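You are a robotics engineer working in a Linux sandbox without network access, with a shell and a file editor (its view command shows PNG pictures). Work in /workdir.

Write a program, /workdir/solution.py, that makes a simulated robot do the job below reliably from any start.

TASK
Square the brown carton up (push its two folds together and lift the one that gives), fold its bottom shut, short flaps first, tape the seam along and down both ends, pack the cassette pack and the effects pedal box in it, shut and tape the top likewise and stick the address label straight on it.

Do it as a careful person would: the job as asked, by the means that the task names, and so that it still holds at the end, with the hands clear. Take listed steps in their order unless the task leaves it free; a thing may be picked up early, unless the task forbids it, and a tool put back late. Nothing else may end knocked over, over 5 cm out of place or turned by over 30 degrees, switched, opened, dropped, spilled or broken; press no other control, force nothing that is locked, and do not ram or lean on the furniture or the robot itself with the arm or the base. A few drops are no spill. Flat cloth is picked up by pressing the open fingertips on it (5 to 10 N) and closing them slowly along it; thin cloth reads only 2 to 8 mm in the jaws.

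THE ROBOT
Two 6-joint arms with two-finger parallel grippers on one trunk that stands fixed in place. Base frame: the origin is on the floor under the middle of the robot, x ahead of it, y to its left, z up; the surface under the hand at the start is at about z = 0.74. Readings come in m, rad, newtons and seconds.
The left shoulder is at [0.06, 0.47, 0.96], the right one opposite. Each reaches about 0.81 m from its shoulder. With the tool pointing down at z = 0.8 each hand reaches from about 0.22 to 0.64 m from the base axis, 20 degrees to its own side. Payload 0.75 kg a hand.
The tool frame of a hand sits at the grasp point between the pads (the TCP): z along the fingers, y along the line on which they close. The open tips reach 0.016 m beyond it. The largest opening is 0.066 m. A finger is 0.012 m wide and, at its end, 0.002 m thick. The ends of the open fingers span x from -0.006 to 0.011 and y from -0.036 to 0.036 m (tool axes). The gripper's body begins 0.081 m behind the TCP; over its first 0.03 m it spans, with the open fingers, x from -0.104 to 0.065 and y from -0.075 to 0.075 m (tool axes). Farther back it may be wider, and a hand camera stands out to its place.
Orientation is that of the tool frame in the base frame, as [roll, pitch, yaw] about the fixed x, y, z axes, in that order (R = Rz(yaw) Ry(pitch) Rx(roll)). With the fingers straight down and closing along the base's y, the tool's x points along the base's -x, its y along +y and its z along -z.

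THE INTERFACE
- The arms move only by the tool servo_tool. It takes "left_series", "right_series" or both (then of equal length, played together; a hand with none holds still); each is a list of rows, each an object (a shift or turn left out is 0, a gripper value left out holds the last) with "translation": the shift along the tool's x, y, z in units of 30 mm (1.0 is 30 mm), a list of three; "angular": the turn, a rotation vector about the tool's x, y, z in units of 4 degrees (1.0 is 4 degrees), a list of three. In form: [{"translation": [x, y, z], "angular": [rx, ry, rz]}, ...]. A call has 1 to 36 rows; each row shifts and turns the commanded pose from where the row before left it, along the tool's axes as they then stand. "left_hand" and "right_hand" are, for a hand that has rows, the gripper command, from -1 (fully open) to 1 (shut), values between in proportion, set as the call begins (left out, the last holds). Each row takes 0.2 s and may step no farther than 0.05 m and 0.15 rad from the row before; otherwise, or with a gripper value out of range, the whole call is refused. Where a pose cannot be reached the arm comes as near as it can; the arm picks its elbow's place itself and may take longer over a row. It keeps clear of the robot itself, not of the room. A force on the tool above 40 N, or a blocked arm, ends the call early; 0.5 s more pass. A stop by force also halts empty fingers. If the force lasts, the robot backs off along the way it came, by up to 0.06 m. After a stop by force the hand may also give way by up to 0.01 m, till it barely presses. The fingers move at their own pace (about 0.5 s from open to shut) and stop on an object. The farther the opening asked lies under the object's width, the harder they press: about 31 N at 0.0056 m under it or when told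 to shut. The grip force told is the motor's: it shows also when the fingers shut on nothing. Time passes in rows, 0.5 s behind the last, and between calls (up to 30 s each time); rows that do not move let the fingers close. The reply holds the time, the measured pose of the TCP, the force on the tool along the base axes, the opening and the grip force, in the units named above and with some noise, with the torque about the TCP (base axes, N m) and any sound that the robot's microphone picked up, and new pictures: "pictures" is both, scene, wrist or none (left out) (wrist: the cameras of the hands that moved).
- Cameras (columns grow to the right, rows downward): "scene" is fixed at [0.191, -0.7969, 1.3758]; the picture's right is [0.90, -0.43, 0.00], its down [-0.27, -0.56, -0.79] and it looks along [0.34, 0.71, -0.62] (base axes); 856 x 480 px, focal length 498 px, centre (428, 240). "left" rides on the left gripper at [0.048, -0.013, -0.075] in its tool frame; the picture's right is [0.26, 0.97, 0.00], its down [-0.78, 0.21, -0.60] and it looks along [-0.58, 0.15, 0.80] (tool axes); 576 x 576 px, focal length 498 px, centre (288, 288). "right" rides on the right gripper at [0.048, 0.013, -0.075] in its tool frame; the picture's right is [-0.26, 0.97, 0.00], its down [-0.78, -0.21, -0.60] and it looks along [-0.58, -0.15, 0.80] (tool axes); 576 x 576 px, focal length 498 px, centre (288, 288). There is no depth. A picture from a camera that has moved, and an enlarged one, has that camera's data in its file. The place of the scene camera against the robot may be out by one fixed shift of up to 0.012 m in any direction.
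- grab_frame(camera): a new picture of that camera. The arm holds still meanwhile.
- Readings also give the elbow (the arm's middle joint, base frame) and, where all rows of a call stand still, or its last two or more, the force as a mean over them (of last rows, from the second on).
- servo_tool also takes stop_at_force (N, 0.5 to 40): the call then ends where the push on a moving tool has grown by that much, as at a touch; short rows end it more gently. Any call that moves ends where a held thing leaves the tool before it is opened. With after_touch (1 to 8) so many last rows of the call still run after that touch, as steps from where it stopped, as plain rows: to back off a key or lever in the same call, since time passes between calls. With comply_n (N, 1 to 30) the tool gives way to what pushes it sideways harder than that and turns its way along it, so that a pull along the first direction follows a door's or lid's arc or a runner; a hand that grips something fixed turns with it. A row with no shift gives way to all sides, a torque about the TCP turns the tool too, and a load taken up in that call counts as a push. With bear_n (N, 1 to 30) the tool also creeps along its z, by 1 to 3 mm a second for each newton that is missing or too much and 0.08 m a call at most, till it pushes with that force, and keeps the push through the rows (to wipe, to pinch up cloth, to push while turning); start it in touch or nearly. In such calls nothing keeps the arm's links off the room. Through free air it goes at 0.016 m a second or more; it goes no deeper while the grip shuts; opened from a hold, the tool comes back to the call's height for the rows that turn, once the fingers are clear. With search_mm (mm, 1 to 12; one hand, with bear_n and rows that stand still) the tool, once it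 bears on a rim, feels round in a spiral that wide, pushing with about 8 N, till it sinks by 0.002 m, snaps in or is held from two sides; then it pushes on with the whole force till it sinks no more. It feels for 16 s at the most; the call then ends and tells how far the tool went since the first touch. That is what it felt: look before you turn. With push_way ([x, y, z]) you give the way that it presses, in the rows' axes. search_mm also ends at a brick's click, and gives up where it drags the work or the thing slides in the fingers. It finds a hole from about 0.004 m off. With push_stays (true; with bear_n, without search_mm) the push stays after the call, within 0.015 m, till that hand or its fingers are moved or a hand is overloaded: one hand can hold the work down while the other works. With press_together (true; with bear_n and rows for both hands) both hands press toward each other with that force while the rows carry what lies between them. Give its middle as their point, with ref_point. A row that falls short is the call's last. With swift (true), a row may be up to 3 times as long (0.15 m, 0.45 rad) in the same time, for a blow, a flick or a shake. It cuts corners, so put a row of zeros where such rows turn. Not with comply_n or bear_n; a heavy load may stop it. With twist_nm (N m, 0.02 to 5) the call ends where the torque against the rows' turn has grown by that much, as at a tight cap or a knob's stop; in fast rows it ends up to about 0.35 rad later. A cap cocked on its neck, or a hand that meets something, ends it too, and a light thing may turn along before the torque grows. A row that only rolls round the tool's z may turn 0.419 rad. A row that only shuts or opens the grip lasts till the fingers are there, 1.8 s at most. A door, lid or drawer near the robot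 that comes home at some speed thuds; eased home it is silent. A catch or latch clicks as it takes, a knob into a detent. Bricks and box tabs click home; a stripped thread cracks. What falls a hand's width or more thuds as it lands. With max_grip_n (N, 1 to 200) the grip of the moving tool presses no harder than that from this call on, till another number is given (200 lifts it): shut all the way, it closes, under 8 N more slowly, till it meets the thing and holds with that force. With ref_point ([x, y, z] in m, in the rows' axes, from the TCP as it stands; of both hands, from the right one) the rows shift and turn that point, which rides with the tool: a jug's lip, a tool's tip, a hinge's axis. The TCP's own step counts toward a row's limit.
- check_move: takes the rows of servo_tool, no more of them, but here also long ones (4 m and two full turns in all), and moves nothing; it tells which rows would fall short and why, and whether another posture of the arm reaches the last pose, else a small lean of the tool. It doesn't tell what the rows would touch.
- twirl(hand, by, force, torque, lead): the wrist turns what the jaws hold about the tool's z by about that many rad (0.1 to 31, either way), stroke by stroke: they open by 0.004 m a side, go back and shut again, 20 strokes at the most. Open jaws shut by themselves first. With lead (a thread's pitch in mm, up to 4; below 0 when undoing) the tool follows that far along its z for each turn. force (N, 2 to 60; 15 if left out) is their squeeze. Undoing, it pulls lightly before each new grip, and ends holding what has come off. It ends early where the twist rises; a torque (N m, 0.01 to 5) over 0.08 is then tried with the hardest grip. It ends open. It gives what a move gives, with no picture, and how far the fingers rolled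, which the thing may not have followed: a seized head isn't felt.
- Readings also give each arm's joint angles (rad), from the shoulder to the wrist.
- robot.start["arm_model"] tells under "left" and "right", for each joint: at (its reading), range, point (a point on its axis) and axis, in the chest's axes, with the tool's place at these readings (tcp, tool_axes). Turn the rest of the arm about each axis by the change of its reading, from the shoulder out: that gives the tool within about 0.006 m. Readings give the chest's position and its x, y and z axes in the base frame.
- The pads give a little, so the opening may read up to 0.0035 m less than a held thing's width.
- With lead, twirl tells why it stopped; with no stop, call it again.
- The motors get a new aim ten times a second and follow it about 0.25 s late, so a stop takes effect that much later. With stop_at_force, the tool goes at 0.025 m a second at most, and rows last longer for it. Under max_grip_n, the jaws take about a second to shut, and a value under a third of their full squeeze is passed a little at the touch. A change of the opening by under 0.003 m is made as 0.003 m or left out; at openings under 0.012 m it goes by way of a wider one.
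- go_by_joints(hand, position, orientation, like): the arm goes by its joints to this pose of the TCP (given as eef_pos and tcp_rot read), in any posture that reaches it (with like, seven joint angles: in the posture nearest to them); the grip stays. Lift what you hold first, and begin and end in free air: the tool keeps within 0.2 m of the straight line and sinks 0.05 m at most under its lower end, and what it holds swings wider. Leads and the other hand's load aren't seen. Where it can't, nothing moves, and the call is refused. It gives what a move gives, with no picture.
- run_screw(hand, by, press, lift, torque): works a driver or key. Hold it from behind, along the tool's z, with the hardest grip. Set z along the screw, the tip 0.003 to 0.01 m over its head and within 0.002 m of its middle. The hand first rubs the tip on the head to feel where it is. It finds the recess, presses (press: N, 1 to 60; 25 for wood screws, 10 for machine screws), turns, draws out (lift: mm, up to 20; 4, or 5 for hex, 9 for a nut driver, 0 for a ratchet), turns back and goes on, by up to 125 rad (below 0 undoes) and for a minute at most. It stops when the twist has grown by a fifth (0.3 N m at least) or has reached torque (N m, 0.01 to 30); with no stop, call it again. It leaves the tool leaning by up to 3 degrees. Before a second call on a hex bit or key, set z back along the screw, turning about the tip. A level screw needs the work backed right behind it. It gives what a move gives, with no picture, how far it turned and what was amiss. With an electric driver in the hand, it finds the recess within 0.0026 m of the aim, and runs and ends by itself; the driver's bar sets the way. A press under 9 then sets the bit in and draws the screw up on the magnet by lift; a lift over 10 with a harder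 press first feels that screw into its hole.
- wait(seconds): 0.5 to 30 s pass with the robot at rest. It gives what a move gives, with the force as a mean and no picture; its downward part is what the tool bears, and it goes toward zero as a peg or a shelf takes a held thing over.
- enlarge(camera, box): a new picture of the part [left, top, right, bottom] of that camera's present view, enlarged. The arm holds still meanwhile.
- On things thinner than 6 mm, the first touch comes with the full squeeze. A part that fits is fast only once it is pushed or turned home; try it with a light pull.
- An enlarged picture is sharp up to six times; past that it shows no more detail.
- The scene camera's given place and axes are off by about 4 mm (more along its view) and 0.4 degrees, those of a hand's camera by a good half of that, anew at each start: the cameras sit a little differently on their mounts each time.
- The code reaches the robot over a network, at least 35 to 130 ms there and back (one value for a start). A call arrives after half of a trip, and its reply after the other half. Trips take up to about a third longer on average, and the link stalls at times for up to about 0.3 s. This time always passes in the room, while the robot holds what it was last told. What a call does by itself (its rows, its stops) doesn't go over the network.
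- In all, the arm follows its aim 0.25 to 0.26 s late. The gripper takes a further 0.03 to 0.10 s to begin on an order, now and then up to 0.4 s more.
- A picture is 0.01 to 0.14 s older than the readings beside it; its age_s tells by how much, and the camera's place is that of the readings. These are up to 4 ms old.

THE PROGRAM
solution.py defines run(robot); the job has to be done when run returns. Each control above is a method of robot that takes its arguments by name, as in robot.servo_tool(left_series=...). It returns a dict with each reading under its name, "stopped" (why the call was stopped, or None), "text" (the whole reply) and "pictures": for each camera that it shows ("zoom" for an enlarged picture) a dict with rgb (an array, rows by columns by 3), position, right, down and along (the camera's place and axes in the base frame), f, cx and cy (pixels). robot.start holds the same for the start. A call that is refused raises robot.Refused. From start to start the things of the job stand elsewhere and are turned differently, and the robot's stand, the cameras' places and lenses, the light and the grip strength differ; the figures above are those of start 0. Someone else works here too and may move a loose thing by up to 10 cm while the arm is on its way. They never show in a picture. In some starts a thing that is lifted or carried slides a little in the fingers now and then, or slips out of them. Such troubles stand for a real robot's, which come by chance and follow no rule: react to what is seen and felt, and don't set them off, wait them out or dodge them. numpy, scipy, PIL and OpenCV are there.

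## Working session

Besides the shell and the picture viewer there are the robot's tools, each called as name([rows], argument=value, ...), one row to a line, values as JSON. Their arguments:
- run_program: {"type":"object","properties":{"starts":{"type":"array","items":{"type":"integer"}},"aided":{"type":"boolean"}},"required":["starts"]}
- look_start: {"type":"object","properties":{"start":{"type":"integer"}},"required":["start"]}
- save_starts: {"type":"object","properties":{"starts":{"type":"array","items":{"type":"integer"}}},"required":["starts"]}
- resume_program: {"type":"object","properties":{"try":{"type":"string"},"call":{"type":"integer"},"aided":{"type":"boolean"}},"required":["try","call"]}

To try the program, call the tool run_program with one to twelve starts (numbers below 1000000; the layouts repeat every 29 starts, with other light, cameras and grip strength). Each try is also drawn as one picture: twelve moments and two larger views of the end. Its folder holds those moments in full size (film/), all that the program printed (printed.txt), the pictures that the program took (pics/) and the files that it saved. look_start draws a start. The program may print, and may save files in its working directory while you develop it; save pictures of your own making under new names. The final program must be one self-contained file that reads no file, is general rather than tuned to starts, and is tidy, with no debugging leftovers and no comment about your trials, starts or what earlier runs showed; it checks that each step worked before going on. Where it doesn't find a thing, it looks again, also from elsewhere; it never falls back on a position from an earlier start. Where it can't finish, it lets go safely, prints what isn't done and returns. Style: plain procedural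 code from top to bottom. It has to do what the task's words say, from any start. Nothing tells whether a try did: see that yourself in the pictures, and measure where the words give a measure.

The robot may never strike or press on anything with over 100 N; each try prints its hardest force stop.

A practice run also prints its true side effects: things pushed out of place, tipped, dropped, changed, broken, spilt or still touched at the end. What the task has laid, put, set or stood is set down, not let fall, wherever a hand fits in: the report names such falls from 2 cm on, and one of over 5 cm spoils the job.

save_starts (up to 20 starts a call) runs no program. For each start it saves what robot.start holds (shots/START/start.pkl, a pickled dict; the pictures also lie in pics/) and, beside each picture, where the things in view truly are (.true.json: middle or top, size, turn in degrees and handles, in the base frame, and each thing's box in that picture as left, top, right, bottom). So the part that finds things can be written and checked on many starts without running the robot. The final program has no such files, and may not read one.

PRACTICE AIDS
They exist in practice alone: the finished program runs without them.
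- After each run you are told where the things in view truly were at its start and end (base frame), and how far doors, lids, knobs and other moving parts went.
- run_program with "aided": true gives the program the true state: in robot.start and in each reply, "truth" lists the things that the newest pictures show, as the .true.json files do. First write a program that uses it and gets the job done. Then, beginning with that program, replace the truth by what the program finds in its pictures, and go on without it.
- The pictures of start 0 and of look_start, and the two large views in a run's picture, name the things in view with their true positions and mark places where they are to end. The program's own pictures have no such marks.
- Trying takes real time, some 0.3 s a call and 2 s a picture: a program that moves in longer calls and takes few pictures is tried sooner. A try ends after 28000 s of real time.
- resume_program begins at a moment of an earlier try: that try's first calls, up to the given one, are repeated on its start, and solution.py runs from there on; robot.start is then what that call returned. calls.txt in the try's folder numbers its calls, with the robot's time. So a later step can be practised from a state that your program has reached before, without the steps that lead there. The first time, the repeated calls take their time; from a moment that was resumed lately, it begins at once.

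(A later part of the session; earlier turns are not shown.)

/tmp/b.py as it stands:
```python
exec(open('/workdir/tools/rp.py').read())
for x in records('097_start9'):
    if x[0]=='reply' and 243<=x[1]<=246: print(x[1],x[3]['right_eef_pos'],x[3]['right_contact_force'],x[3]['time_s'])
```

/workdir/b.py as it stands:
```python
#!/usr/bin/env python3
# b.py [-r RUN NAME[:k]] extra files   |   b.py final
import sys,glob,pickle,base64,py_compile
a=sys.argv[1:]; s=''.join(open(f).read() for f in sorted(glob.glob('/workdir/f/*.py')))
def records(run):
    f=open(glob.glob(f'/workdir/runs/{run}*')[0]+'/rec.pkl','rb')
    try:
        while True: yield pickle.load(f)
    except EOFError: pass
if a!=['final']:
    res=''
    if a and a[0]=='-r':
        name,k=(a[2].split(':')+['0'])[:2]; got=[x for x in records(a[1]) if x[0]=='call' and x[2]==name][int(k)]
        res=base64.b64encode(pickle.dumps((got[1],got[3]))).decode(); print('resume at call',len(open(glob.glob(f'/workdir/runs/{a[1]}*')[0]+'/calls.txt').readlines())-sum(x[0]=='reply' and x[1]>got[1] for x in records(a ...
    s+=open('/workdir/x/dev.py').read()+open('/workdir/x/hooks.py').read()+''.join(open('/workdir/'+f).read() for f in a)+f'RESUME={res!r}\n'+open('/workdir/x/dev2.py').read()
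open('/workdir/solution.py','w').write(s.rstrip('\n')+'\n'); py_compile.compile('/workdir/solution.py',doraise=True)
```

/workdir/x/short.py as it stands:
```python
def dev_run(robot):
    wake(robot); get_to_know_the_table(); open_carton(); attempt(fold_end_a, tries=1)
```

```bash
cd /workdir; cat f/62_square.py; cat f/90_run.py
```

```text
# ---------------------------------------------------------------- squaring the carton up

def lay_out():
    """Clears the table's middle, and slides the flat carton to where both hands can open it."""
    for _ in range(6):
        start, place = S.pose[CARTON], squaring_place()
        make_room(np.vstack([work_zone(squaring_moves(place)), lying_balls(place, (100, 120, 140)),
                             sliding_balls(start, place)]))
        if place is start:
            return
        twist = dragging_roll(start, place)[1]
        _, *way = reach_for(RIGHT, CARTON, lambda pose: dragging_way(pose, place, twist), WIDE)
        move(RIGHT, dragging(S.pose[CARTON], twist, 0.012), way[0], step=0.006)
        move(RIGHT, *way[1:], step=0.013, spin=3)
        move(RIGHT, dragging(place, twist), dragging(place, twist, 0.07), step=0.015)
        note(CARTON, place)
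        look_again(CARTON, RIGHT)
        if norm((S.pose[CARTON] - place) * vec(1, 1, 0.002)) < 0.008:
            return


def pin_lower_flap():
    """The left fingertips go in between the carton's layers and hold the lower one down."""
    _, table, _ = reach_for(LEFT, CARTON, lambda pose: squaring_moves(pose)[0][2], 0)
    pose = S.pose[CARTON]
    move(LEFT, moved(table, UP * 0.01), step=0.01)
    off = feel(LEFT, table, -UP * 4)
    move(LEFT, moved(pinning(pose, -0.014, 0.009), off), moved(pinning(pose, -0.01, 0.0062), off), step=0.003)
    settle(LEFT, 0.001)
    move(LEFT, moved(pinning(pose, 0.003, 0.0062), off), moved(pinning(pose, 0.009, 0.003), off), step=0.003)
    press(LEFT, -UP * 7)


def opening_angle(expected, view):
    """How far the picture shows the lying carton to be open, or None if it does not look open."""
    place = S.pose[CARTON][:3]
    guesses = [vec(*(place + heading(place[2]) * along), expected + by)
               for along in (0, -0.015, 0.015) for by in (-20, -10, 0, 10, 20) if expected + by > 15]
    pose, _, quality = best_fit([view], lying, guesses, (0.005, 0.005, 2, 4), CARTON)
    if quality < GOOD_FIT or pose[3] < 15:
        return None
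    note_carton(pose)
    return pose[3]


def from_afar():
    return close_up(at_height(S.pose[CARTON], TABLE + 0.07), 0.25)


def look_inside(expected):
    """Measures the opening angle with a look into the near end: from elsewhere, leaning looks like sliding."""
    note_carton(vec(*S.pose[CARTON][:3], expected))
    middle, R = axes_of(S.pose[CARTON], TABLE + SHORT / 2)
    for way in ((0.3, -1, 0.8), (0.6, -1, 1.2)):
        view = view_from(RIGHT, middle + R @ vec(0.01, -0.1, 0), R @ vec(way), 0.34)
        if view and opening_angle(expected, view):
            return S.pose[CARTON][3]
    if opening_angle(expected, from_afar()) is None:
        raise Trouble('the carton got away from the hands')
    return S.pose[CARTON][3]


def lift_fold():
    """The right hand gets under fold C, and pushes it toward fold A and up."""
    pose = S.pose[CARTON]
    start = max(pose[3] - 15, 0) if len(pose) > 3 else 0
    hover, beside = moved(lifting(pose, start, 0.17), UP * 0.05), lifting(pose, start, 0.17)
    if start:
        hover = moved(beside, heading(pose[2]) * 0.05)
    approach(RIGHT, hover, beside, *lifting_arc(pose, start, 145), grip_to=WIDE)
    if start:
        return move(RIGHT, beside, lifting(pose, start), step=0.012)
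    look_again(CARTON, RIGHT)
    pose, S.contact[RIGHT] = S.pose[CARTON], vec(0, -0.034, TIP)
    move(RIGHT, moved(lifting(pose, 0, 0.165), UP * 0.01), step=0.01)
    off = feel(RIGHT, lifting(pose, 0, 0.165), -UP * 4)
    skim(RIGHT, [moved(lifting(pose, 0, radius), off + UP * 0.0017) for radius in np.linspace(0.165, 0.137, 6)])
    move(RIGHT, *lifting_arc(pose, 0, 55), step=0.006)
    take_up(RIGHT)
    if opening_angle(50, from_afar()) is None:
        move(RIGHT, *lifting_arc(pose, 55, 0), beside, hover, step=0.01)
        raise Trouble('the carton did not open')


def square_up():
    """Opens the carton, and folds it over so far that it springs back to a right angle."""
    if len(S.pose[CARTON]) == 3:
        lay_out()
    elif look_inside(S.pose[CARTON][3]) > 88:
        return
    park(RIGHT)
    pin_lower_flap()
    for _ in range(8):
        lift_fold()
        pose = S.pose[CARTON]
        move(RIGHT, *lifting_arc(pose, pose[3] - 5, S.over_fold), step=0.012)
        pause(10)
        move(RIGHT, *lifting_arc(pose, S.over_fold, S.over_fold - 72), step=0.012)
        shift(RIGHT, heading(pose[2]) * 0.07 + UP * 0.02)
        angle = look_inside(S.over_fold - 45)
        if angle > 89:
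            break
        S.over_fold = min(S.over_fold + max(0.65 * (90.5 - angle), 1.2), 150)
    park(RIGHT)
    move(LEFT, pinning(pose, 0.008, 0.008), pinning(pose, -0.025, 0.035), step=0.008)
    draw_out(LEFT)
    park(LEFT)
    if look_inside(angle) < 87:
        raise Trouble('the carton does not stay square')


def stand_up():
    """Stands the squared carton on its top flaps."""
    if len(S.pose[CARTON]) > 4:
        return
    poses = reach_for(RIGHT, CARTON, lambda pose: raising(pose, S.site), WIDE * 0.7)
    move(RIGHT, *poses[1:3], step=0.015)
    settle(RIGHT)
    move(RIGHT, poses[3], step=0.008)
    close_on(RIGHT, 'carton', 0.003, 0.0025)
    shear = S.pose[CARTON][3] - 91
    move(RIGHT, *poses[4:-1], step=0.015, spin=4)
    settle(RIGHT)
    move(RIGHT, poses[-1], step=0.005)
    S.rim = BOTTOM_UP
    note_carton(vec(*S.site, shear, 0, 0, 0, 0))
    leave_wall()
    look_at_carton(RIGHT)


# ---------------------------------------------------------------- the job

def get_to_know_the_table():
    calibrate()
    survey()
    choose_site()


def open_carton():
    attempt(square_up)
    attempt(stand_up)


def shut_and_tape():
    fold_flaps()
    attempt(tape_seam, tries=3)


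def pack_goods():
    attempt(turn_over)
    for name in GOODS:
        attempt(pack, name)


def label_carton():
    attempt(take_label)
    stick_label()
    if abs(label_on_carton()[2]) > 6:
        raise Trouble('the label is not straight')
    for h in HANDS:
        park(h)


def run(robot):
    steps = [('finding the things', get_to_know_the_table), ('squaring the carton up', open_carton),
             ('shutting and taping the bottom', shut_and_tape), ('packing the goods', pack_goods),
             ('shutting and taping the top', shut_and_tape), ('sticking the label on', label_carton)]
    wake(robot)
    for k, (_, step) in enumerate(steps):
        try:
            step()
        except Exception as trouble:
            print(f'Stopped, since {trouble}. Not done: {", ".join(name for name, _ in steps[k:])}.')
            return give_up()
    print('The carton is packed, taped and labelled.')
```

```bash
cd /workdir; mkdir -p bak/11; cp f/* bak/11/; ./b.py x/short.py; cat x/hooks.py; cat tools/ls.sh
```

```text
TRACE='''calibrate solve_calibration survey choose_site lay_out carry pin_lower_flap lift_fold square_up stand_up slide_to pinch_wall fold_end_a fold_end_b fold_near_flap hold_shut take_gun get_ready_to_tape run_tape put_gun_back
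turn_over bring_near pack take_label stick_label let_go check_table open_carton shut_and_tape pack_goods label_carton tape_seam look_again look_at_carton locate opening_angle see_gun feel pick set_down'''.split()
QUIET={'look_again','look_at_carton','opening_angle','see_gun','feel','pick','set_down','solve_calibration'}
_fit=fit
def fit(*a,**k): r=_fit(*a,**k); D.q=r[2]; return r
_bfit=best_fit
def best_fit(*a,**k): r=_bfit(*a,**k); D.q=r[2]; return r
def _cal(r,*a): log('  off',np.degrees(r[0][LEFT]).round(1),np.degrees(r[0][RIGHT]).round(1)); return r
def perr(name):
    t=tpose(name); x=S.pose[name]
    return '?' if t is None else vec((x[0]-t[0])*1000,(x[1]-t[1])*1000,wrap(x[2]-t[2],180 if name in GOODS else 360)).round(1)
def _look(r,name,*a): log('      see',name[:8],S.pose[name],'err',perr(name),f'q{D.q:.2f}'); return r
def tcs():
    t=D.last.get('brown carton'); x=S.pose[CARTON]
    if not t: return '-'
    g=lambda k:round(D.last['brown carton '+k]['now']) if 'brown carton '+k in D.last else None
    end='bottom' if len(x)==4 or S.rim==BOTTOM_UP else 'top'
    c=vec(t['centre'][:2]); k=180 if len(x)>4 else 360
    if len(x)>4: y=heading(x[2]-90)[:2]; e=c-x[:2]; e=e-y*np.sign(e@y)*HALF_SHORT if abs(e@y)>0.04 else e
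    else: e=c-x[:2]
    return f"err {(-e*1000).round(0)} {wrap(x[2]-t['yaw'],k):.0f} z{t['centre'][2]} tilt{t['tilt']} lw{g('left wall')} "+(' '.join(f"{w[0]}{g(w+' '+end+' flap')}" for w in ('front','left','back','right')) if len(x)>4 else '')
def _lc(r,*a,**k): x=S.pose[CARTON]; log('      carton',x[:2],x[2:].round(0),f'q{D.q:.2f}',tcs()); return r
def _oa(r,*a): log('      angle',r and round(r,1),'over',round(S.over_fold,1),f'q{D.q:.2f}',tcs()); return r
def _gun(r):
    t=D.last.get('red tape gun'); p,R=where(RIGHT)
    log('      gun psi',np.degrees(np.arctan2(S.gun[1][2,0],abs(S.gun[1][0,0]))).round(1),(S.contact[RIGHT]*1000).round(),f'q{D.q:.2f}','err',t and ((p+R@S.gun[0]-t['centre'])*1000).round()); return r
def _feel(r,h,*a,**k): log('      feel',h,(r*1000).round(1),'lag',(lag(h)*1000).round(1)); return r
def _site(r): log('      site',S.site,'edges',round(S.near_edge,3),round(S.left_edge,3),*[f'{n[:3]} {perr(n)}' for n in TN]); return r
AFTER.update(solve_calibration=_cal,look_again=_look,look_at_carton=_lc,opening_angle=_oa,see_gun=_gun,feel=_feel,choose_site=_site)
def _val(tag):
    def f(r,*a,**k): log('      ',tag,np.round(np.array(r,float),2)); return r
    return f
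AFTER.update(tape_shares=_val('tape'),is_packed=_val('packed')); TRACE+=['tape_shares','is_packed']; QUIET|={'tape_shares','is_packed'}
AFTER.update(label_on_carton=lambda r:(log('       label',vec(r)*vec(1000,1000,1)),r)[1]); TRACE+=['label_on_carton']; QUIET|={'label_on_carton'}
_gu=give_up
def give_up(): log('GAVE',traceback.format_exc()[-900:] if not isinstance(sys.exc_info()[1],Trouble) else ''); _gu()
_np=new_place
def new_place(name,zone,use=None): r=_np(name,zone,use); log('      place',name[:3],use and use.__name__,round(r[0]*1000),r[1]); return r
_ls=label_skew
def label_skew(): r=_ls(); log('      skew',r); return r
_bf2=best_fit
def _hs(r,name,h): log('      shifted',name[:3],r,'there',D.lastbf[0]-S.pose[name],round(D.lastbf[1],1),'here',round(D.here,1)); return r
def best_fit(*a,**k): D.here=getattr(D,'lastfit',(0,0))[1]; D.lastbf=r=_bf2(*a,**k); return r
_f2=fit
def fit(*a,**k): D.lastfit=r=_f2(*a,**k); return r
TRACE+=['has_shifted','look_inside']; QUIET|={'has_shifted','look_inside'}; AFTER.update(has_shifted=_hs)
#!/bin/bash
# ls.sh RUN [pattern] : the notable lines of each try of a run
for d in /workdir/runs/$1_*/; do echo "== $d"; grep -E "${2:-TROUBLE|!!|GAVE|END|site|off |tape \[|label \[|packed|Error|locate}" $d/log.txt | cut -c1-${W:-170}; cat $d/printed.txt | cut -c1-200; done
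```

run_program(starts=[101,103,48,31], aided=true)

```text
start 101: the program ran to its end; ended at 433 s after 283 calls; force stops 0; side effects: none; picture: runs/130_start101/film.png
truly, at the start (base frame, m): brown carton middle [0.477, -0.092, 0.742], turned -75.0 degrees; cassette pack middle [0.501, 0.118, 0.775], turned 12.0 degrees; brown carton inside top [0.434, -0.104, 0.818], turned -75.0 degrees; effects pedal box middle [0.395, 0.27, 0.764], turned -113.0 degrees; address label middle [0.573, 0.306, 0.815], turned -98.0 degrees; brown carton left bottom flap middle [0.387, -0.085, 0.748], turned to 0.0 degrees (shut 90.0, open 0.0); brown carton front bottom flap middle [0.392, -0.115, 0.742], turned to 0.0 degrees (shut 90.0, open 0.0); brown carton left wall middle [0.469, -0.063, 0.748], turned to 2.0 degrees (shut 90.0, open 0.0); brown carton back bottom flap middle [0.431, -0.26, 0.751], turned to 0.0 degrees (shut 90.0, open 0.0); brown carton right bottom flap middle [0.443, -0.288, 0.744], turned to -0.0 degrees (shut 90.0, open 0.0); brown carton back wall middle [0.517, -0.236, 0.751], turned to 178.0 degrees (shut 90.0, open 0.0); brown carton left top flap middle [0.551, -0.041, 0.748], turned to 0.0 degrees (shut 90.0, open 0.0); brown carton right wall middle [0.525, -0.266, 0.744], turned to 2.0 degrees (shut 90.0, open 0.0); brown carton front top flap middle [0.563, -0.069, 0.742], turned to 0.0 degrees (shut 90.0, open 0.0); label feeder middle [0.599, 0.302, 0.777], turned -98.0 degrees; brown carton back top flap middle [0.602, -0.213, 0.751], turned to 0.0 degrees (shut 90.0, open 0.0)
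truly, at the end (base frame, m): brown carton middle [0.505, -0.1, 0.866], turned 130.0 degrees; cassette pack middle [0.509, 0.172, 0.775], turned -14.0 degrees; brown carton inside top [0.447, -0.15, 0.911], turned 130.0 degrees; effects pedal box middle [0.395, 0.27, 0.764], turned -113.0 degrees; brown carton left bottom flap middle [0.514, -0.23, 0.951], turned to 0.2 degrees (shut 90.0, open 0.0); brown carton front bottom flap middle [0.505, -0.1, 0.955], turned to -0.0 degrees (shut 90.0, open 0.0); brown carton right bottom flap middle [0.4, -0.096, 0.906], turned to 100.6 degrees (shut 90.0, open 0.0); brown carton right wall middle [0.376, -0.067, 0.866], turned to 88.3 degrees (shut 90.0, open 0.0); brown carton back bottom flap middle [0.385, -0.197, 0.955], turned to 0.0 degrees (shut 90.0, open 0.0); brown carton left wall middle [0.514, -0.23, 0.866], turned to 88.3 degrees (shut 90.0, open 0.0); brown carton back wall middle [0.385, -0.197, 0.866], turned to 91.7 degrees (shut 90.0, open 0.0); brown carton right top flap middle [0.376, -0.067, 0.782], turned to -0.0 degrees (shut 90.0, open 0.0); brown carton left top flap middle [0.514, -0.23, 0.782], turned to 0.0 degrees (shut 90.0, open 0.0); brown carton front top flap middle [0.505, -0.101, 0.778], turned to 0.7 degrees (shut 90.0, open 0.0); brown carton back top flap middle [0.385, -0.197, 0.778], turned to -0.1 degrees (shut 90.0, open 0.0); carton leaflet middle [0.776, -0.074, 0.873], turned -75.0 degrees
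truly, parts that move: brown carton left bottom flap turns from 90 (shut) to 0 (open) degrees: 0 at the start, 0 to 0.2 on the way, 0.2 at the end; brown carton front bottom flap turns from 90 (shut) to 0 (open) degrees: 0 at the start, 0 to 0 on the way, -0 at the end; brown carton left wall turns from 90 (shut) to 0 (open) degrees: 2 at the start, 2 to 135 on the way, 88.3 at the end; brown carton back bottom flap turns from 90 (shut) to 0 (open) degrees: 0 at the start, 0 to 0 on the way, 0 at the end; brown carton right bottom flap turns from 90 (shut) to 0 (open) degrees: -0 at the start, -0 to 165.3 on the way, 100.6 at the end; brown carton back wall turns from 90 (shut) to 0 (open) degrees: 178 at the start, 45 to 178 on the way, 91.7 at the end; brown carton left top flap turns from 90 (shut) to 0 (open) degrees: 0 at the start, 0 to 0 on the way, 0 at the end; brown carton right wall turns from 90 (shut) to 0 (open) degrees: 2 at the start, 2 to 135 on the way, 88.3 at the end

start 103: the program ran to its end; ended at 404 s after 259 calls; force stops 0; side effects: none; picture: runs/130_start103/film.png
truly, at the start (base frame, m): cassette pack middle [0.603, 0.185, 0.775], turned -106.0 degrees; brown carton inside top [0.493, -0.147, 0.818], turned -121.0 degrees; effects pedal box middle [0.376, 0.123, 0.764], turned 49.0 degrees; address label middle [0.509, 0.039, 0.815], turned -99.0 degrees; label feeder middle [0.535, 0.035, 0.777], turned -99.0 degrees; brown carton left bottom flap middle [0.474, -0.101, 0.748], turned to 0.0 degrees (shut 90.0, open 0.0); brown carton back bottom flap middle [0.377, -0.253, 0.751], turned to 0.0 degrees (shut 90.0, open 0.0); brown carton front bottom flap middle [0.455, -0.124, 0.742], turned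 to 0.0 degrees (shut 90.0, open 0.0); brown carton back wall middle [0.453, -0.299, 0.751], turned to 178.0 degrees (shut 90.0, open 0.0); brown carton left wall middle [0.547, -0.145, 0.748], turned to 2.0 degrees (shut 90.0, open 0.0)
truly, at the end (base frame, m): brown carton middle [0.495, -0.122, 0.866], turned 131.0 degrees; cassette pack middle [0.603, 0.185, 0.775], turned -106.0 degrees; brown carton inside top [0.437, -0.172, 0.911], turned 131.0 degrees; effects pedal box middle [0.376, 0.123, 0.764], turned 49.0 degrees; address label middle [0.509, 0.039, 0.815], turned -99.0 degrees; brown carton left bottom flap middle [0.506, -0.251, 0.951], turned to 0.2 degrees (shut 90.0, open 0.0); brown carton front bottom flap middle [0.495, -0.122, 0.955], turned to -0.0 degrees (shut 90.0, open 0.0); brown carton right bottom flap middle [0.39, -0.119, 0.906], turned to 101.2 degrees (shut 90.0, open 0.0); brown carton right wall middle [0.366, -0.09, 0.866], turned to 88.2 degrees (shut 90.0, open 0.0); brown carton back bottom flap middle [0.376, -0.219, 0.955], turned to 0.0 degrees (shut 90.0, open 0.0); brown carton left wall middle [0.506, -0.251, 0.866], turned to 88.2 degrees (shut 90.0, open 0.0); brown carton back wall middle [0.376, -0.219, 0.866], turned to 91.8 degrees (shut 90.0, open 0.0); brown carton right top flap middle [0.366, -0.09, 0.782], turned to -0.0 degrees (shut 90.0, open 0.0); brown carton left top flap middle [0.506, -0.251, 0.782], turned to 0.0 degrees (shut 90.0, open 0.0); brown carton front top flap middle [0.495, -0.123, 0.778], turned to 1.0 degrees (shut 90.0, open 0.0); brown carton back top flap middle [0.376, -0.219, 0.778], turned to 0.1 degrees (shut 90.0, open 0.0)
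truly, parts that move: brown carton left bottom flap turns from 90 (shut) to 0 (open) degrees: 0 at the start, 0 to 0.4 on the way, 0.2 at the end; brown carton back bottom flap turns from 90 (shut) to 0 (open) degrees: 0 at the start, 0 to 0 on the way, 0 at the end; brown carton front bottom flap turns from 90 (shut) to 0 (open) degrees: 0 at the start, -0.7 to 0.1 on the way, -0 at the end; brown carton back wall turns from 90 (shut) to 0 (open) degrees: 178 at the start, 46.4 to 178 on the way, 91.8 at the end; brown carton left wall turns from 90 (shut) to 0 (open) degrees: 2 at the start, 2 to 133.6 on the way, 88.2 at the end; brown carton back top flap turns from 90 (shut) to 0 (open) degrees: 0 at the start, 0 to 0.9 on the way, 0.1 at the end; brown carton front top flap turns from 90 (shut) to 0 (open) degrees: 0 at the start, -0.6 to 1 on the way, 1 at the end; brown carton left top flap turns from 90 (shut) to 0 (open) degrees: 0 at the start, 0 to 0 on the way, 0 at the end

start 48: the program ran to its end; ended at 447 s after 261 calls; force stops 0; side effects: none; picture: runs/130_start48/film.png
truly, at the start (base frame, m): cassette pack middle [0.486, 0.146, 0.775], turned 90.0 degrees; brown carton inside top [0.518, -0.113, 0.818], turned -141.0 degrees; effects pedal box middle [0.383, 0.105, 0.764], turned 34.0 degrees; address label middle [0.633, 0.147, 0.815], turned -117.0 degrees; brown carton back bottom flap middle [0.373, -0.172, 0.751], turned to 0.0 degrees (shut 90.0, open 0.0); brown carton back wall middle [0.428, -0.241, 0.751], turned to 178.0 degrees (shut 90.0, open 0.0); brown carton front bottom flap middle [0.49, -0.078, 0.742], turned to 0.0 degrees (shut 90.0, open 0.0); brown carton left bottom flap middle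 [0.516, -0.063, 0.748], turned to 0.0 degrees (shut 90.0, open 0.0); brown carton back top flap middle [0.484, -0.311, 0.751], turned to 0.0 degrees (shut 90.0, open 0.0); brown carton left wall middle [0.569, -0.129, 0.748], turned to 2.0 degrees (shut 90.0, open 0.0); brown carton front top flap middle [0.601, -0.217, 0.742], turned to 0.0 degrees (shut 90.0, open 0.0); brown carton left top flap middle [0.622, -0.195, 0.748], turned to 0.0 degrees (shut 90.0, open 0.0)
truly, at the end (base frame, m): brown carton middle [0.505, -0.11, 0.866], turned 131.0 degrees; cassette pack middle [0.486, 0.146, 0.775], turned 90.0 degrees; brown carton inside top [0.447, -0.16, 0.911], turned 131.0 degrees; effects pedal box middle [0.383, 0.105, 0.764], turned 34.0 degrees; address label middle [0.633, 0.147, 0.815], turned -117.0 degrees; brown carton left bottom flap middle [0.515, -0.24, 0.951], turned to 0.1 degrees (shut 90.0, open 0.0); brown carton front bottom flap middle [0.505, -0.11, 0.955], turned to -0.0 degrees (shut 90.0, open 0.0); brown carton right bottom flap middle [0.399, -0.107, 0.906], turned to 100.2 degrees (shut 90.0, open 0.0); brown carton right wall middle [0.376, -0.078, 0.866], turned to 88.4 degrees (shut 90.0, open 0.0); brown carton back bottom flap middle [0.386, -0.207, 0.955], turned to 0.0 degrees (shut 90.0, open 0.0); brown carton left wall middle [0.515, -0.24, 0.866], turned to 88.4 degrees (shut 90.0, open 0.0); brown carton back wall middle [0.386, -0.207, 0.866], turned to 91.6 degrees (shut 90.0, open 0.0); brown carton right top flap middle [0.376, -0.078, 0.782], turned to -0.0 degrees (shut 90.0, open 0.0); brown carton left top flap middle [0.515, -0.24, 0.782], turned to -0.0 degrees (shut 90.0, open 0.0); brown carton front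 top flap middle [0.504, -0.11, 0.778], turned to 0.8 degrees (shut 90.0, open 0.0); brown carton back top flap middle [0.386, -0.208, 0.778], turned to -0.3 degrees (shut 90.0, open 0.0)
truly, parts that move: brown carton back bottom flap turns from 90 (shut) to 0 (open) degrees: 0 at the start, 0 to 0 on the way, 0 at the end; brown carton back wall turns from 90 (shut) to 0 (open) degrees: 178 at the start, 45.4 to 178 on the way, 91.6 at the end; brown carton front bottom flap turns from 90 (shut) to 0 (open) degrees: 0 at the start, -1.3 to 0 on the way, -0 at the end; brown carton left bottom flap turns from 90 (shut) to 0 (open) degrees: 0 at the start, -0.4 to 0.4 on the way, 0.1 at the end; brown carton back top flap turns from 90 (shut) to 0 (open) degrees: 0 at the start, -0.3 to 0.5 on the way, -0.3 at the end; brown carton left wall turns from 90 (shut) to 0 (open) degrees: 2 at the start, 2 to 134.6 on the way, 88.4 at the end; brown carton front top flap turns from 90 (shut) to 0 (open) degrees: 0 at the start, 0 to 0.9 on the way, 0.8 at the end; brown carton left top flap turns from 90 (shut) to 0 (open) degrees: 0 at the start, 0 to 0 on the way, -0 at the end

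start 31: the program ran to its end; ended at 428 s after 283 calls; force stops 0; side effects: none; picture: runs/130_start31/film.png
truly, at the start (base frame, m): brown carton middle [0.49, -0.055, 0.742], turned -90.0 degrees; cassette pack middle [0.506, 0.219, 0.775], turned -127.0 degrees; brown carton inside top [0.445, -0.055, 0.818], turned -90.0 degrees; effects pedal box middle [0.401, 0.102, 0.764], turned 19.0 degrees; address label middle [0.62, 0.24, 0.815], turned -90.0 degrees; brown carton left bottom flap middle [0.405, -0.025, 0.748], turned to 0.0 degrees (shut 90.0, open 0.0); brown carton front bottom flap middle [0.401, -0.055, 0.742], turned to 0.0 degrees (shut 90.0, open 0.0); brown carton back bottom flap middle [0.401, -0.205, 0.751], turned to 0.0 degrees (shut 90.0, open 0.0); brown carton left wall middle [0.49, -0.025, 0.748], turned to 2.0 degrees (shut 90.0, open 0.0); brown carton back wall middle [0.49, -0.205, 0.751], turned to 178.0 degrees (shut 90.0, open 0.0); label feeder middle [0.646, 0.24, 0.777], turned -90.0 degrees; brown carton left top flap middle [0.575, -0.025, 0.748], turned to 0.0 degrees (shut 90.0, open 0.0); brown carton front top flap middle [0.579, -0.055, 0.742], turned to 0.0 degrees (shut 90.0, open 0.0); brown carton back top flap middle [0.579, -0.205, 0.751], turned to 0.0 degrees (shut 90.0, open 0.0)
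truly, at the end (base frame, m): brown carton middle [0.506, -0.104, 0.866], turned 131.0 degrees; cassette pack middle [0.506, 0.219, 0.775], turned -127.0 degrees; brown carton inside top [0.448, -0.155, 0.911], turned 131.0 degrees; effects pedal box middle [0.383, 0.212, 0.764], turned 66.0 degrees; address label middle [0.62, 0.24, 0.815], turned -90.0 degrees; brown carton left bottom flap middle [0.517, -0.234, 0.951], turned to 0.2 degrees (shut 90.0, open 0.0); brown carton right bottom flap middle [0.4, -0.102, 0.906], turned to 100.8 degrees (shut 90.0, open 0.0); brown carton front bottom flap middle [0.506, -0.104, 0.955], turned to -0.0 degrees (shut 90.0, open 0.0); brown carton right wall middle [0.376, -0.073, 0.866], turned to 88.3 degrees (shut 90.0, open 0.0); brown carton back bottom flap middle [0.388, -0.203, 0.955], turned to 0.0 degrees (shut 90.0, open 0.0); brown carton left wall middle [0.517, -0.234, 0.866], turned to 88.3 degrees (shut 90.0, open 0.0); brown carton back wall middle [0.388, -0.203, 0.866], turned to 91.7 degrees (shut 90.0, open 0.0); brown carton right top flap middle [0.376, -0.073, 0.782], turned to -0.0 degrees (shut 90.0, open 0.0); brown carton left top flap middle [0.517, -0.234, 0.782], turned to 0.0 degrees (shut 90.0, open 0.0); brown carton back top flap middle [0.388, -0.203, 0.778], turned to 0.0 degrees (shut 90.0, open 0.0); brown carton front top flap middle [0.506, -0.104, 0.778], turned to 0.4 degrees (shut 90.0, open 0.0)
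truly, parts that move: brown carton left bottom flap turns from 90 (shut) to 0 (open) degrees: 0 at the start, 0 to 0.6 on the way, 0.2 at the end; brown carton front bottom flap turns from 90 (shut) to 0 (open) degrees: 0 at the start, -0.1 to 0 on the way, -0 at the end; brown carton back bottom flap turns from 90 (shut) to 0 (open) degrees: 0 at the start, 0 to 0 on the way, 0 at the end; brown carton left wall turns from 90 (shut) to 0 (open) degrees: 2 at the start, 2 to 135 on the way, 88.3 at the end; brown carton back wall turns from 90 (shut) to 0 (open) degrees: 178 at the start, 45 to 178 on the way, 91.7 at the end; brown carton left top flap turns from 90 (shut) to 0 (open) degrees: 0 at the start, 0 to 0 on the way, 0 at the end; brown carton front top flap turns from 90 (shut) to 0 (open) degrees: 0 at the start, -1 to 0.6 on the way, 0.4 at the end; brown carton back top flap turns from 90 (shut) to 0 (open) degrees: 0 at the start, -0.2 to 1.1 on the way, 0 at the end
```

```bash
cd /workdir; tools/ls.sh 130 "angle|carton \[|shifted|TROUBLE|!!|GAVE|END"
```

```text
== /workdir/runs/130_start101/
[141]       shifted cas False there [0.027 0.008 0.753] 7.3 here 13.5
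[163]       see carton [  0.479  -0.087 -74.409] err [1.9 5.  0.6] q0.25
[168]       see carton [  0.485  -0.088 -97.86 ] err [  7.7   3.9 -22.9] q0.25
[177]       see carton [  0.484  -0.089 -97.359] err [2.7 3.5 1.6] q0.23
[190]       see carton [  0.489  -0.089 -98.718] err [2.3 5.  1.3] q0.25
[201]       angle 61.1 over 120 q0.40 err [ -2. -13.] 1 z0.742 tilt0 lw54 
[208]       angle 67.4 over 120 q0.37 err [1. 5.] 0 z0.742 tilt0 lw66 
[219]       angle 93.9 over 135.0 q0.22 err [3. 2.] 1 z0.742 tilt0 lw92 
[232]       angle 93.0 over 135.0 q0.30 err [1. 3.] 1 z0.742 tilt0 lw92 
[237]       carton [ 0.493 -0.084] [-98.  93.] q0.17 err [4. 4.] 0 z0.742 tilt0 lw92 
[250]       carton [ 0.449 -0.145] [130.  -0.  -1.  -1.  -1.   1.] q0.24 err [2. 6.] 0 z0.866 tilt90 lw90 f0 l0 b0 r0
[254]       carton [ 0.449 -0.144] [130.  -0.  -0.  -2.  -2.  -0.] q0.26 err [2. 7.] -0 z0.866 tilt90 lw90 f0 l0 b0 r0
[268]   !! servo_tool stopped in row 2 (left hand): the held thing left the tool; the comman
[272]   !! servo_tool stopped in row 1 (left hand): the held thing left the tool; the comman
[274]   !! servo_tool stopped in row 2 (left hand): the held thing left the tool; the comman
[283]       carton [ 0.448 -0.145] [131.  -1.   1.  99.  -1.   2.] q0.26 err [0. 5.] 1 z0.866 tilt90 lw88 f0 l0 b0 r101
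[283] END cpu 50
== /workdir/runs/130_start103/
[133]       see carton [   0.536   -0.164 -120.479] err [4.7 7.  0.5] q0.30
[138]       see carton [   0.457   -0.23  -127.572] err [5.8 5.8 0.4] q0.32
[146]       see carton [   0.458   -0.229 -127.21 ] err [7.3 6.8 0.8] q0.33
[161]       see carton [   0.462   -0.233 -128.642] err [7.2 6.6 1.4] q0.30
[172]       angle 54.7 over 120 q0.28 err [9. 9.] 1 z0.743 tilt0 lw54 
[182]       angle 75.5 over 120 q0.34 err [ 6. 10.] 1 z0.742 tilt0 lw76 
[195]       angle 90.9 over 129.7 q0.37 err [6. 7.] 0 z0.742 tilt0 lw90 
[207]       angle 90.5 over 129.7 q0.36 err [6. 8.] 1 z0.742 tilt0 lw90 
[213]       carton [ 0.464 -0.231] [-129.   90.] q0.33 err [7. 7.] 0 z0.742 tilt0 lw90 
[226]       carton [ 0.447 -0.167] [131.  -1.  -1.  -1.  -1.   1.] q0.19 err [5. 6.] 2 z0.866 tilt90 lw89 f0 l0 b0 r0
[230]       carton [ 0.45  -0.158] [130.  -1.  -3.   2.   5.  -2.] q0.19 err [ 9. 15.] 1 z0.866 tilt90 lw89 f0 l0 b0 r0
[245]   !! servo_tool stopped in row 1 (left hand): the held thing left the tool; the comman
[247]   !! servo_tool stopped in row 2 (left hand): the held thing left the tool; the comman
[250]   !! servo_tool stopped in row 2 (left hand): the held thing left the tool; the comman
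[259]       carton [ 0.442 -0.164] [132.  -2.   0. 102.  -1.  -0.] q0.22 err [4. 9.] 1 z0.866 tilt90 lw88 f0 l0 b0 r101
[259] END cpu 52
== /workdir/runs/130_start31/
[145]       shifted eff False there [ 0.053  0.016 -0.684] 5.0 here 6.9
[167]       see carton [  0.492  -0.055 -89.792] err [ 1.9 -0.2  0.2] q0.31
[172]       see carton [   0.495   -0.072 -101.503] err [2.7 0.1 0.5] q0.30
[179]       see carton [   0.495   -0.07  -101.576] err [3.1 1.6 0.4] q0.29
[191]       see carton [   0.502   -0.074 -103.505] err [1.8 0.5 0.5] q0.28
[202]       angle 54.7 over 120 q0.29 err [3. 1.] 0 z0.742 tilt0 lw54 
[209]       angle 72.2 over 120 q0.36 err [5. 7.] -0 z0.742 tilt0 lw74 
[219]       angle 92.7 over 131.9 q0.33 err [2. 0.] -0 z0.742 tilt0 lw92 
[230]       angle 92.7 over 131.9 q0.36 err [2. 1.] 0 z0.742 tilt0 lw92 
[236]       carton [ 0.505 -0.069] [-102.   93.] q0.29 err [ 2. -1.] 0 z0.742 tilt0 lw92 
[249]       carton [ 0.454 -0.156] [131.   2.   0.  -2.  -2.   3.] q0.20 err [ 4. -4.] 1 z0.866 tilt90 lw90 f0 l0 b0 r0
[253]       carton [ 0.452 -0.152] [130.   1.  -0.  -0.  -1.   0.] q0.19 err [ 2. -1.] 0 z0.866 tilt90 lw90 f0 l0 b0 r0
[267]   !! servo_tool stopped in row 2 (left hand): the held thing left the tool; the comman
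[272]   !! servo_tool stopped in row 2 (left hand): the held thing left the tool; the comman
[283]       carton [ 0.45  -0.155] [132.  -2.   0. 102.  -2.  -2.] q0.24 err [ 1. -0.] 1 z0.866 tilt90 lw88 f0 l0 b0 r101
[283] END cpu 56
== /workdir/runs/130_start48/
[122]       see carton [   0.547   -0.142 -141.052] err [ 2.3  5.5 -0.1] q0.29
[127]       see carton [   0.508   -0.137 -117.533] err [0.8 4.6 0.5] q0.29
[134]       see carton [   0.509   -0.138 -117.658] err [2.  4.1 0.3] q0.33
[146]       see carton [   0.511   -0.139 -118.359] err [2.5 5.4 0.6] q0.29
[157]       angle 55.3 over 120 q0.29 err [5. 6.] 0 z0.743 tilt0 lw55 
[165]       angle 74.8 over 120 q0.35 err [1. 4.] -0 z0.742 tilt0 lw74 
[177]       angle 88.3 over 130.2 q0.27 err [0. 5.] -0 z0.742 tilt0 lw87 
[189]       angle 88.9 over 131.6 q0.29 err [2. 6.] -0 z0.742 tilt0 lw90 
[200]       angle 91.4 over 132.8 q0.33 err [1. 3.] 0 z0.742 tilt0 lw92 
[209]       angle 92.3 over 132.8 q0.38 err [0. 4.] -0 z0.742 tilt0 lw92 
[215]       carton [ 0.513 -0.14 ] [-117.   93.] q0.23 err [2. 2.] 1 z0.742 tilt0 lw92 
[228]       carton [ 0.456 -0.151] [128.  -0.  -3.   2.   6.  -1.] q0.16 err [8. 8.] -1 z0.866 tilt90 lw90 f0 l0 b0 r0
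[232]       carton [ 0.451 -0.153] [130.   0.  -2.   2.   1.  -2.] q0.18 err [2. 6.] 1 z0.866 tilt90 lw90 f0 l0 b0 r0
[248]   !! servo_tool stopped in row 1 (left hand): the held thing left the tool; the comman
[253]   !! servo_tool stopped in row 1 (left hand): the held thing left the tool; the comman
[261]       carton [ 0.453 -0.152] [131.  -2.  -4.  99.   3.  -0.] q0.22 err [5. 8.] 0 z0.866 tilt90 lw88 f0 l0 b0 r100
[261] END cpu 58
```

```bash
cd /workdir; cat f/60_carry.py; cat f/10_base.py
```

```text
# ---------------------------------------------------------------- picking up and setting down

WEIGHT = {PEDAL: 2.5, CASSETTE: 2.0, GUN: 3.5}
SQUEEZE = {PEDAL: 18, CASSETTE: 16, GUN: FULL_SQUEEZE}


def has_moved(before, now):
    return norm((now - before)[:3] * vec(1, 1, 0.002)) > 0.02


def reach_for(h, name, poses_at, opening):
    """Takes the hand to the first of its poses at a thing, and gives them anew after a look from there."""
    before = S.pose[name]
    approach(h, *poses_at(before), grip_to=opening)
    if name == CARTON and len(before) > 3:
        look_at_carton(h)
    else:
        look_again(name, h)
    if has_moved(before, S.pose[name]):
        raise Trouble(f'the {name} is not where it was')
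    poses = poses_at(S.pose[name])
    if norm(aim(h)[0] - poses[0][0]) > 0.03:
        approach(h, *poses, grip_to=opening)
    return poses


def has_shifted(name, h):
    """Whether a last look, with the fingers already round a thing, shows it farther along than it was."""
    pose, shape, spread = S.pose[name], shape_of(name), (0.004, 0.004, 3)
    views = [picture(h), close_up(S.things[name][0][0], 0.25 if name == GUN else 0.16)]
    others = [pose + heading(pose[2]) * side * by for side in (1, -1) for by in (0.025, 0.04, 0.055, 0.07)]
    here, there = fit(views, shape, pose, spread, name), best_fit(views, shape, others, spread, name)
    return has_moved(pose, there[0]) and there[1] > here[1] + 2


def close_on(h, what, width, tolerance):
    """Shuts the jaws, and opens them again if they have not met a thing of this width."""
    opening = S.width[h]
    grip(h, 0, SQUEEZE.get(what, FULL_SQUEEZE))
    if abs(S.width[h] - width) > tolerance:
        move(h, aim(h), aim(h), grip_to=opening)
        raise Trouble(f'the {h} hand missed the {what}')
    S.gripped[h] = S.width[h]


def pick(h, name, pose_at, opening, width, onward=()):
    """Grips a thing. pose_at(pose, z) gives the hand's pose at z over its grip."""
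    def poses_at(pose):
        return [*(pose_at(pose, z) for z in (0.07, 0.042, 0.014, 0)), *onward]

    over, near, half, down, *_ = reach_for(h, name, poses_at, opening)
    move(h, near)
    settle(h)
    for pose in (half, down):
        move(h, pose, step=0.01)
        if lag(h)[2] < -0.008:
            move(h, over, step=0.01)
            raise Trouble(f'a finger came down on the {name}')
    if has_shifted(name, h):
        move(h, over, step=0.01)
        raise Trouble(f'the {name} is not where it was')
    close_on(h, name, width, 0.005)
    balls = in_tool(h, np.vstack([balls_in(box, 0.014) for box in S.things.pop(name)]))
    take_up(h, balls, WEIGHT[name], balls[:, :3].mean(0))
    S.held[h] = name, down, opening


def haul(h, end):
    """Carries a thing over to a pose, as low as is safe."""
    for z in (0.04, 0.07, 0.1, 0.15, 0.2):
        poses = [(at_height(aim(h)[0], end[0][2] + z), aim(h)[1]), moved(end, UP * z)]
        plan = follow(h, S.goal[h], path(h, *poses))
        if is_smooth(plan) and clearance(h, plan[len(path(h, poses[0])) - 1:]).min() > 0.012:
            return move(h, *poses)
    shift(h, UP * max(end[0][2] + 0.1 - aim(h)[0][2], 0))
    approach(h, moved(end, UP * 0.1), end)


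def lower(h, poses):
    """Lowers the held thing through the poses, but not beyond a touch: it may have slid in the fingers."""
    floor = 0
    for p, R in poses:
        move(h, (at_height(p, max(p[2], floor)), R), step=0.006)
        if lag(h)[2] < -0.0055 or S.reply[h + '_contact_force'][2] > 10:
            floor = where(h)[0][2] - 0.002


def set_down(h, end, pose):
    """Sets the held thing down at its new pose, for which the hand has to be at the end pose."""
    haul(h, end)
    move(h, moved(end, UP * 0.025))
    settle(h)
    lower(h, [moved(end, UP * z) for z in (0.016, 0.011, 0.006, 0.002, -0.002)])
    end = at_height(end[0], max(where(h)[0][2], end[0][2])), end[1]
    name, _, opening = S.held.pop(h)
    take_up(h)
    note(name, pose)
    move(h, end, end, grip_to=opening)
    shift(h, UP * 0.07, step=0.015)
    look_again(name, h)


def carry(name, place):
    """Moves one of the goods to a place."""
    _, *way = carrying_way(name, place, grips_on(name, S.pose[name]))
    if not way:
        raise Trouble(f'the {name} cannot be moved')
    h, pose_at, poses = way
    park(OTHER[h])
    pick(h, name, pose_at, WIDE, GOODS[name][1] - 0.0015, poses[1:])
    set_down(h, poses[-1], place)
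    park(h)


def make_room(zone):
    """Moves the goods that stand in the zone out of it. If there is no good place, they are gripped anew on the way."""
    for _ in range(6):
        gaps = {name: gap_to(zone, S.things[name]) for name in GOODS if name in S.things}
        names = [name for name, gap in gaps.items() if gap < 0.008]
        options = [(*new_place(name, zone), name) for name in names]
        options = [option for option in options if option[0] > gaps[option[2]] + 0.003]
        if all(margin < 0.006 for margin, _, _ in options):
            relays = [(*new_place(name, (), handing_worth), name) for name in names
                      if handing_worth(name, S.pose[name]) < -0.02]
            options = [relay for relay in relays if relay[0] > 0.004] or options
        if not options:
            return
        _, place, name = max(options, key=lambda option: option[0])
        carry(name, place)


def let_go():
    """Ends all pushing, puts back what is still held, and takes both hands away."""
    for h in HANDS:
        S.gripped[h] = 0
        play({h: [where(h)] * 2})
        if h in S.way_out:
            move(h, *S.way_out.pop(h), step=0.008)
    if len(S.pose.get(CARTON, ())) > 4 and not is_taped():
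        note_carton(np.minimum(S.pose[CARTON], vec(*[np.inf] * 4, 45, 180, 45, 180)))
    for h in HANDS:
        if h in S.held and S.width[h] > 0.012:
            name, pose, _ = S.held[h]
            set_down(h, *(gun_return() if name == GUN else (pose, S.pose[name])))
        elif h in S.held:
            name = S.held.pop(h)[0]
            note(name, vec(*where(h)[0][:2], S.pose[name][2]))
        take_up(h)
        if clearance(h, S.q[h], ['arm', 'trunk'])[0] < S.gap:
            move(h, aim(h), aim(h), grip_to=max(S.width[h], 0.02))
            draw_out(h)
    for h in HANDS:
        park(h)


def give_up():
    """Lets go as well as the arms can."""
    for _ in range(3):
        try:
            return let_go()
        except (Trouble, S.robot.Refused) as trouble:
            print(f'The hands are not clear yet, since {trouble}.')


def draw_out(h):
    """Draws the fingers back along their length, or else upward, till they are clear of everything."""
    for _ in range(8):
        if clearance(h, S.q[h], ['arm', 'trunk'])[0] > S.gap or not back_off(h, 0.025, along=1.0):
            return


def check_table():
    """Looks whether everything on the table is still where it was."""
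    for h in HANDS:
        park(h)
    view = picture(SCENE)
    for name in [name for name in (GUN, LABEL, *GOODS) if name in S.things]:
        if resembles(view, name, S.pose[name]) is False:
            look_again(name)
    if len(S.pose[CARTON]) == 3:
        look_again(CARTON)
    else:
        angles = [3] if len(S.pose[CARTON]) == 4 else [] if is_taped() else [NEAR, END_A, FAR, END_B]
        look_at_carton(expect={k: S.pose[CARTON][k] for k in angles})


def attempt(step, *details, tries=6):
    """Does a step, and begins it afresh when it has gone wrong."""
    for tried in range(1, tries + 1):
        try:
            if tried > 1:
                let_go()
                check_table()
            return step(*details)
        except Trouble as trouble:
            if tried == tries:
                raise
            print(f'Trying again, since {trouble}.')


"""Sets up the flat carton, packs it, tapes it and labels it.

The arms and cameras are first calibrated on the leaflet. Things are then found by
fitting their edges to the pictures, and every step is checked before the next one.
Lengths are in metres, forces in newtons, joint angles in radians and all other
angles in degrees.
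"""
import re
from functools import partial
from itertools import combinations, product
from types import SimpleNamespace

import cv2
import numpy as np
from scipy.optimize import least_squares
from scipy.spatial.transform import Rotation

S = SimpleNamespace()      # what is known of the robot and of the things on the table


class Trouble(Exception):
    """A step did not work."""


# ---------------------------------------------------------------- geometry

def vec(*values):
    return np.array(values[0] if len(values) == 1 else values, float)


UP = vec(0, 0, 1)
TABLE = 0.74


def norm(v):
    return np.linalg.norm(v, axis=-1)


def unit(v):
    return v / norm(v)[..., None]


def wrap(angle, period=360):
    return (angle + period / 2) % period - period / 2


def sin(angle):
    return np.sin(np.radians(angle))


def cos(angle):
    return np.cos(np.radians(angle))


def heading(yaw):
    return vec(cos(yaw), sin(yaw), 0)


def rot(w):
    return Rotation.from_rotvec(w).as_matrix()


def rotvec(R):
    return Rotation.from_matrix(R).as_rotvec()


def turn(axis, angle):
    return rot(axis * np.radians(angle))


def frame(z, x):
    """The axes with this z, and with x as near to the given one as it can be."""
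    z = unit(z)
    x = unit(x - z * (x @ z))
    return np.column_stack([x, np.cross(z, x), z])


def lean(side, angle):
    """The direction of fingers that point down from a hand leaning to that side."""
    return -side * sin(angle) - UP * cos(angle)


def at_height(p, z):
    return vec(p[0], p[1], z)


def grid(*axes):
    return vec(list(product(*axes)))


def between(keys, steps):
    """The rows of numbers after the first one, with steps filled in between."""
    keys = vec(keys)
    return [a + (b - a) * k / steps for a, b in zip(keys, keys[1:]) for k in range(1, steps + 1)]


def block(origin, R, low, high):
    """A box as (middle, axes, half sizes), from its corners in the given frame."""
    low, high = vec(low), vec(high)
    return origin + R @ (low + high) / 2, R, (high - low) / 2


def box_distance(points, box):
    middle, R, half = box
    out = np.abs((points - middle) @ R) - half
    return norm(np.maximum(out, 0)) + np.minimum(out.max(-1), 0)


def balls_in(box, radius):
    """Balls (x, y, z, r) that roughly fill a box."""
    middle, R, half = box
    inner = np.maximum(half - radius * 0.75, 0)
    centres = grid(*(np.linspace(-e, e, 1 + int(np.ceil(1.6 * e / radius))) for e in inner))
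    return np.column_stack([middle + centres @ R.T, np.full(len(centres), radius)])
```

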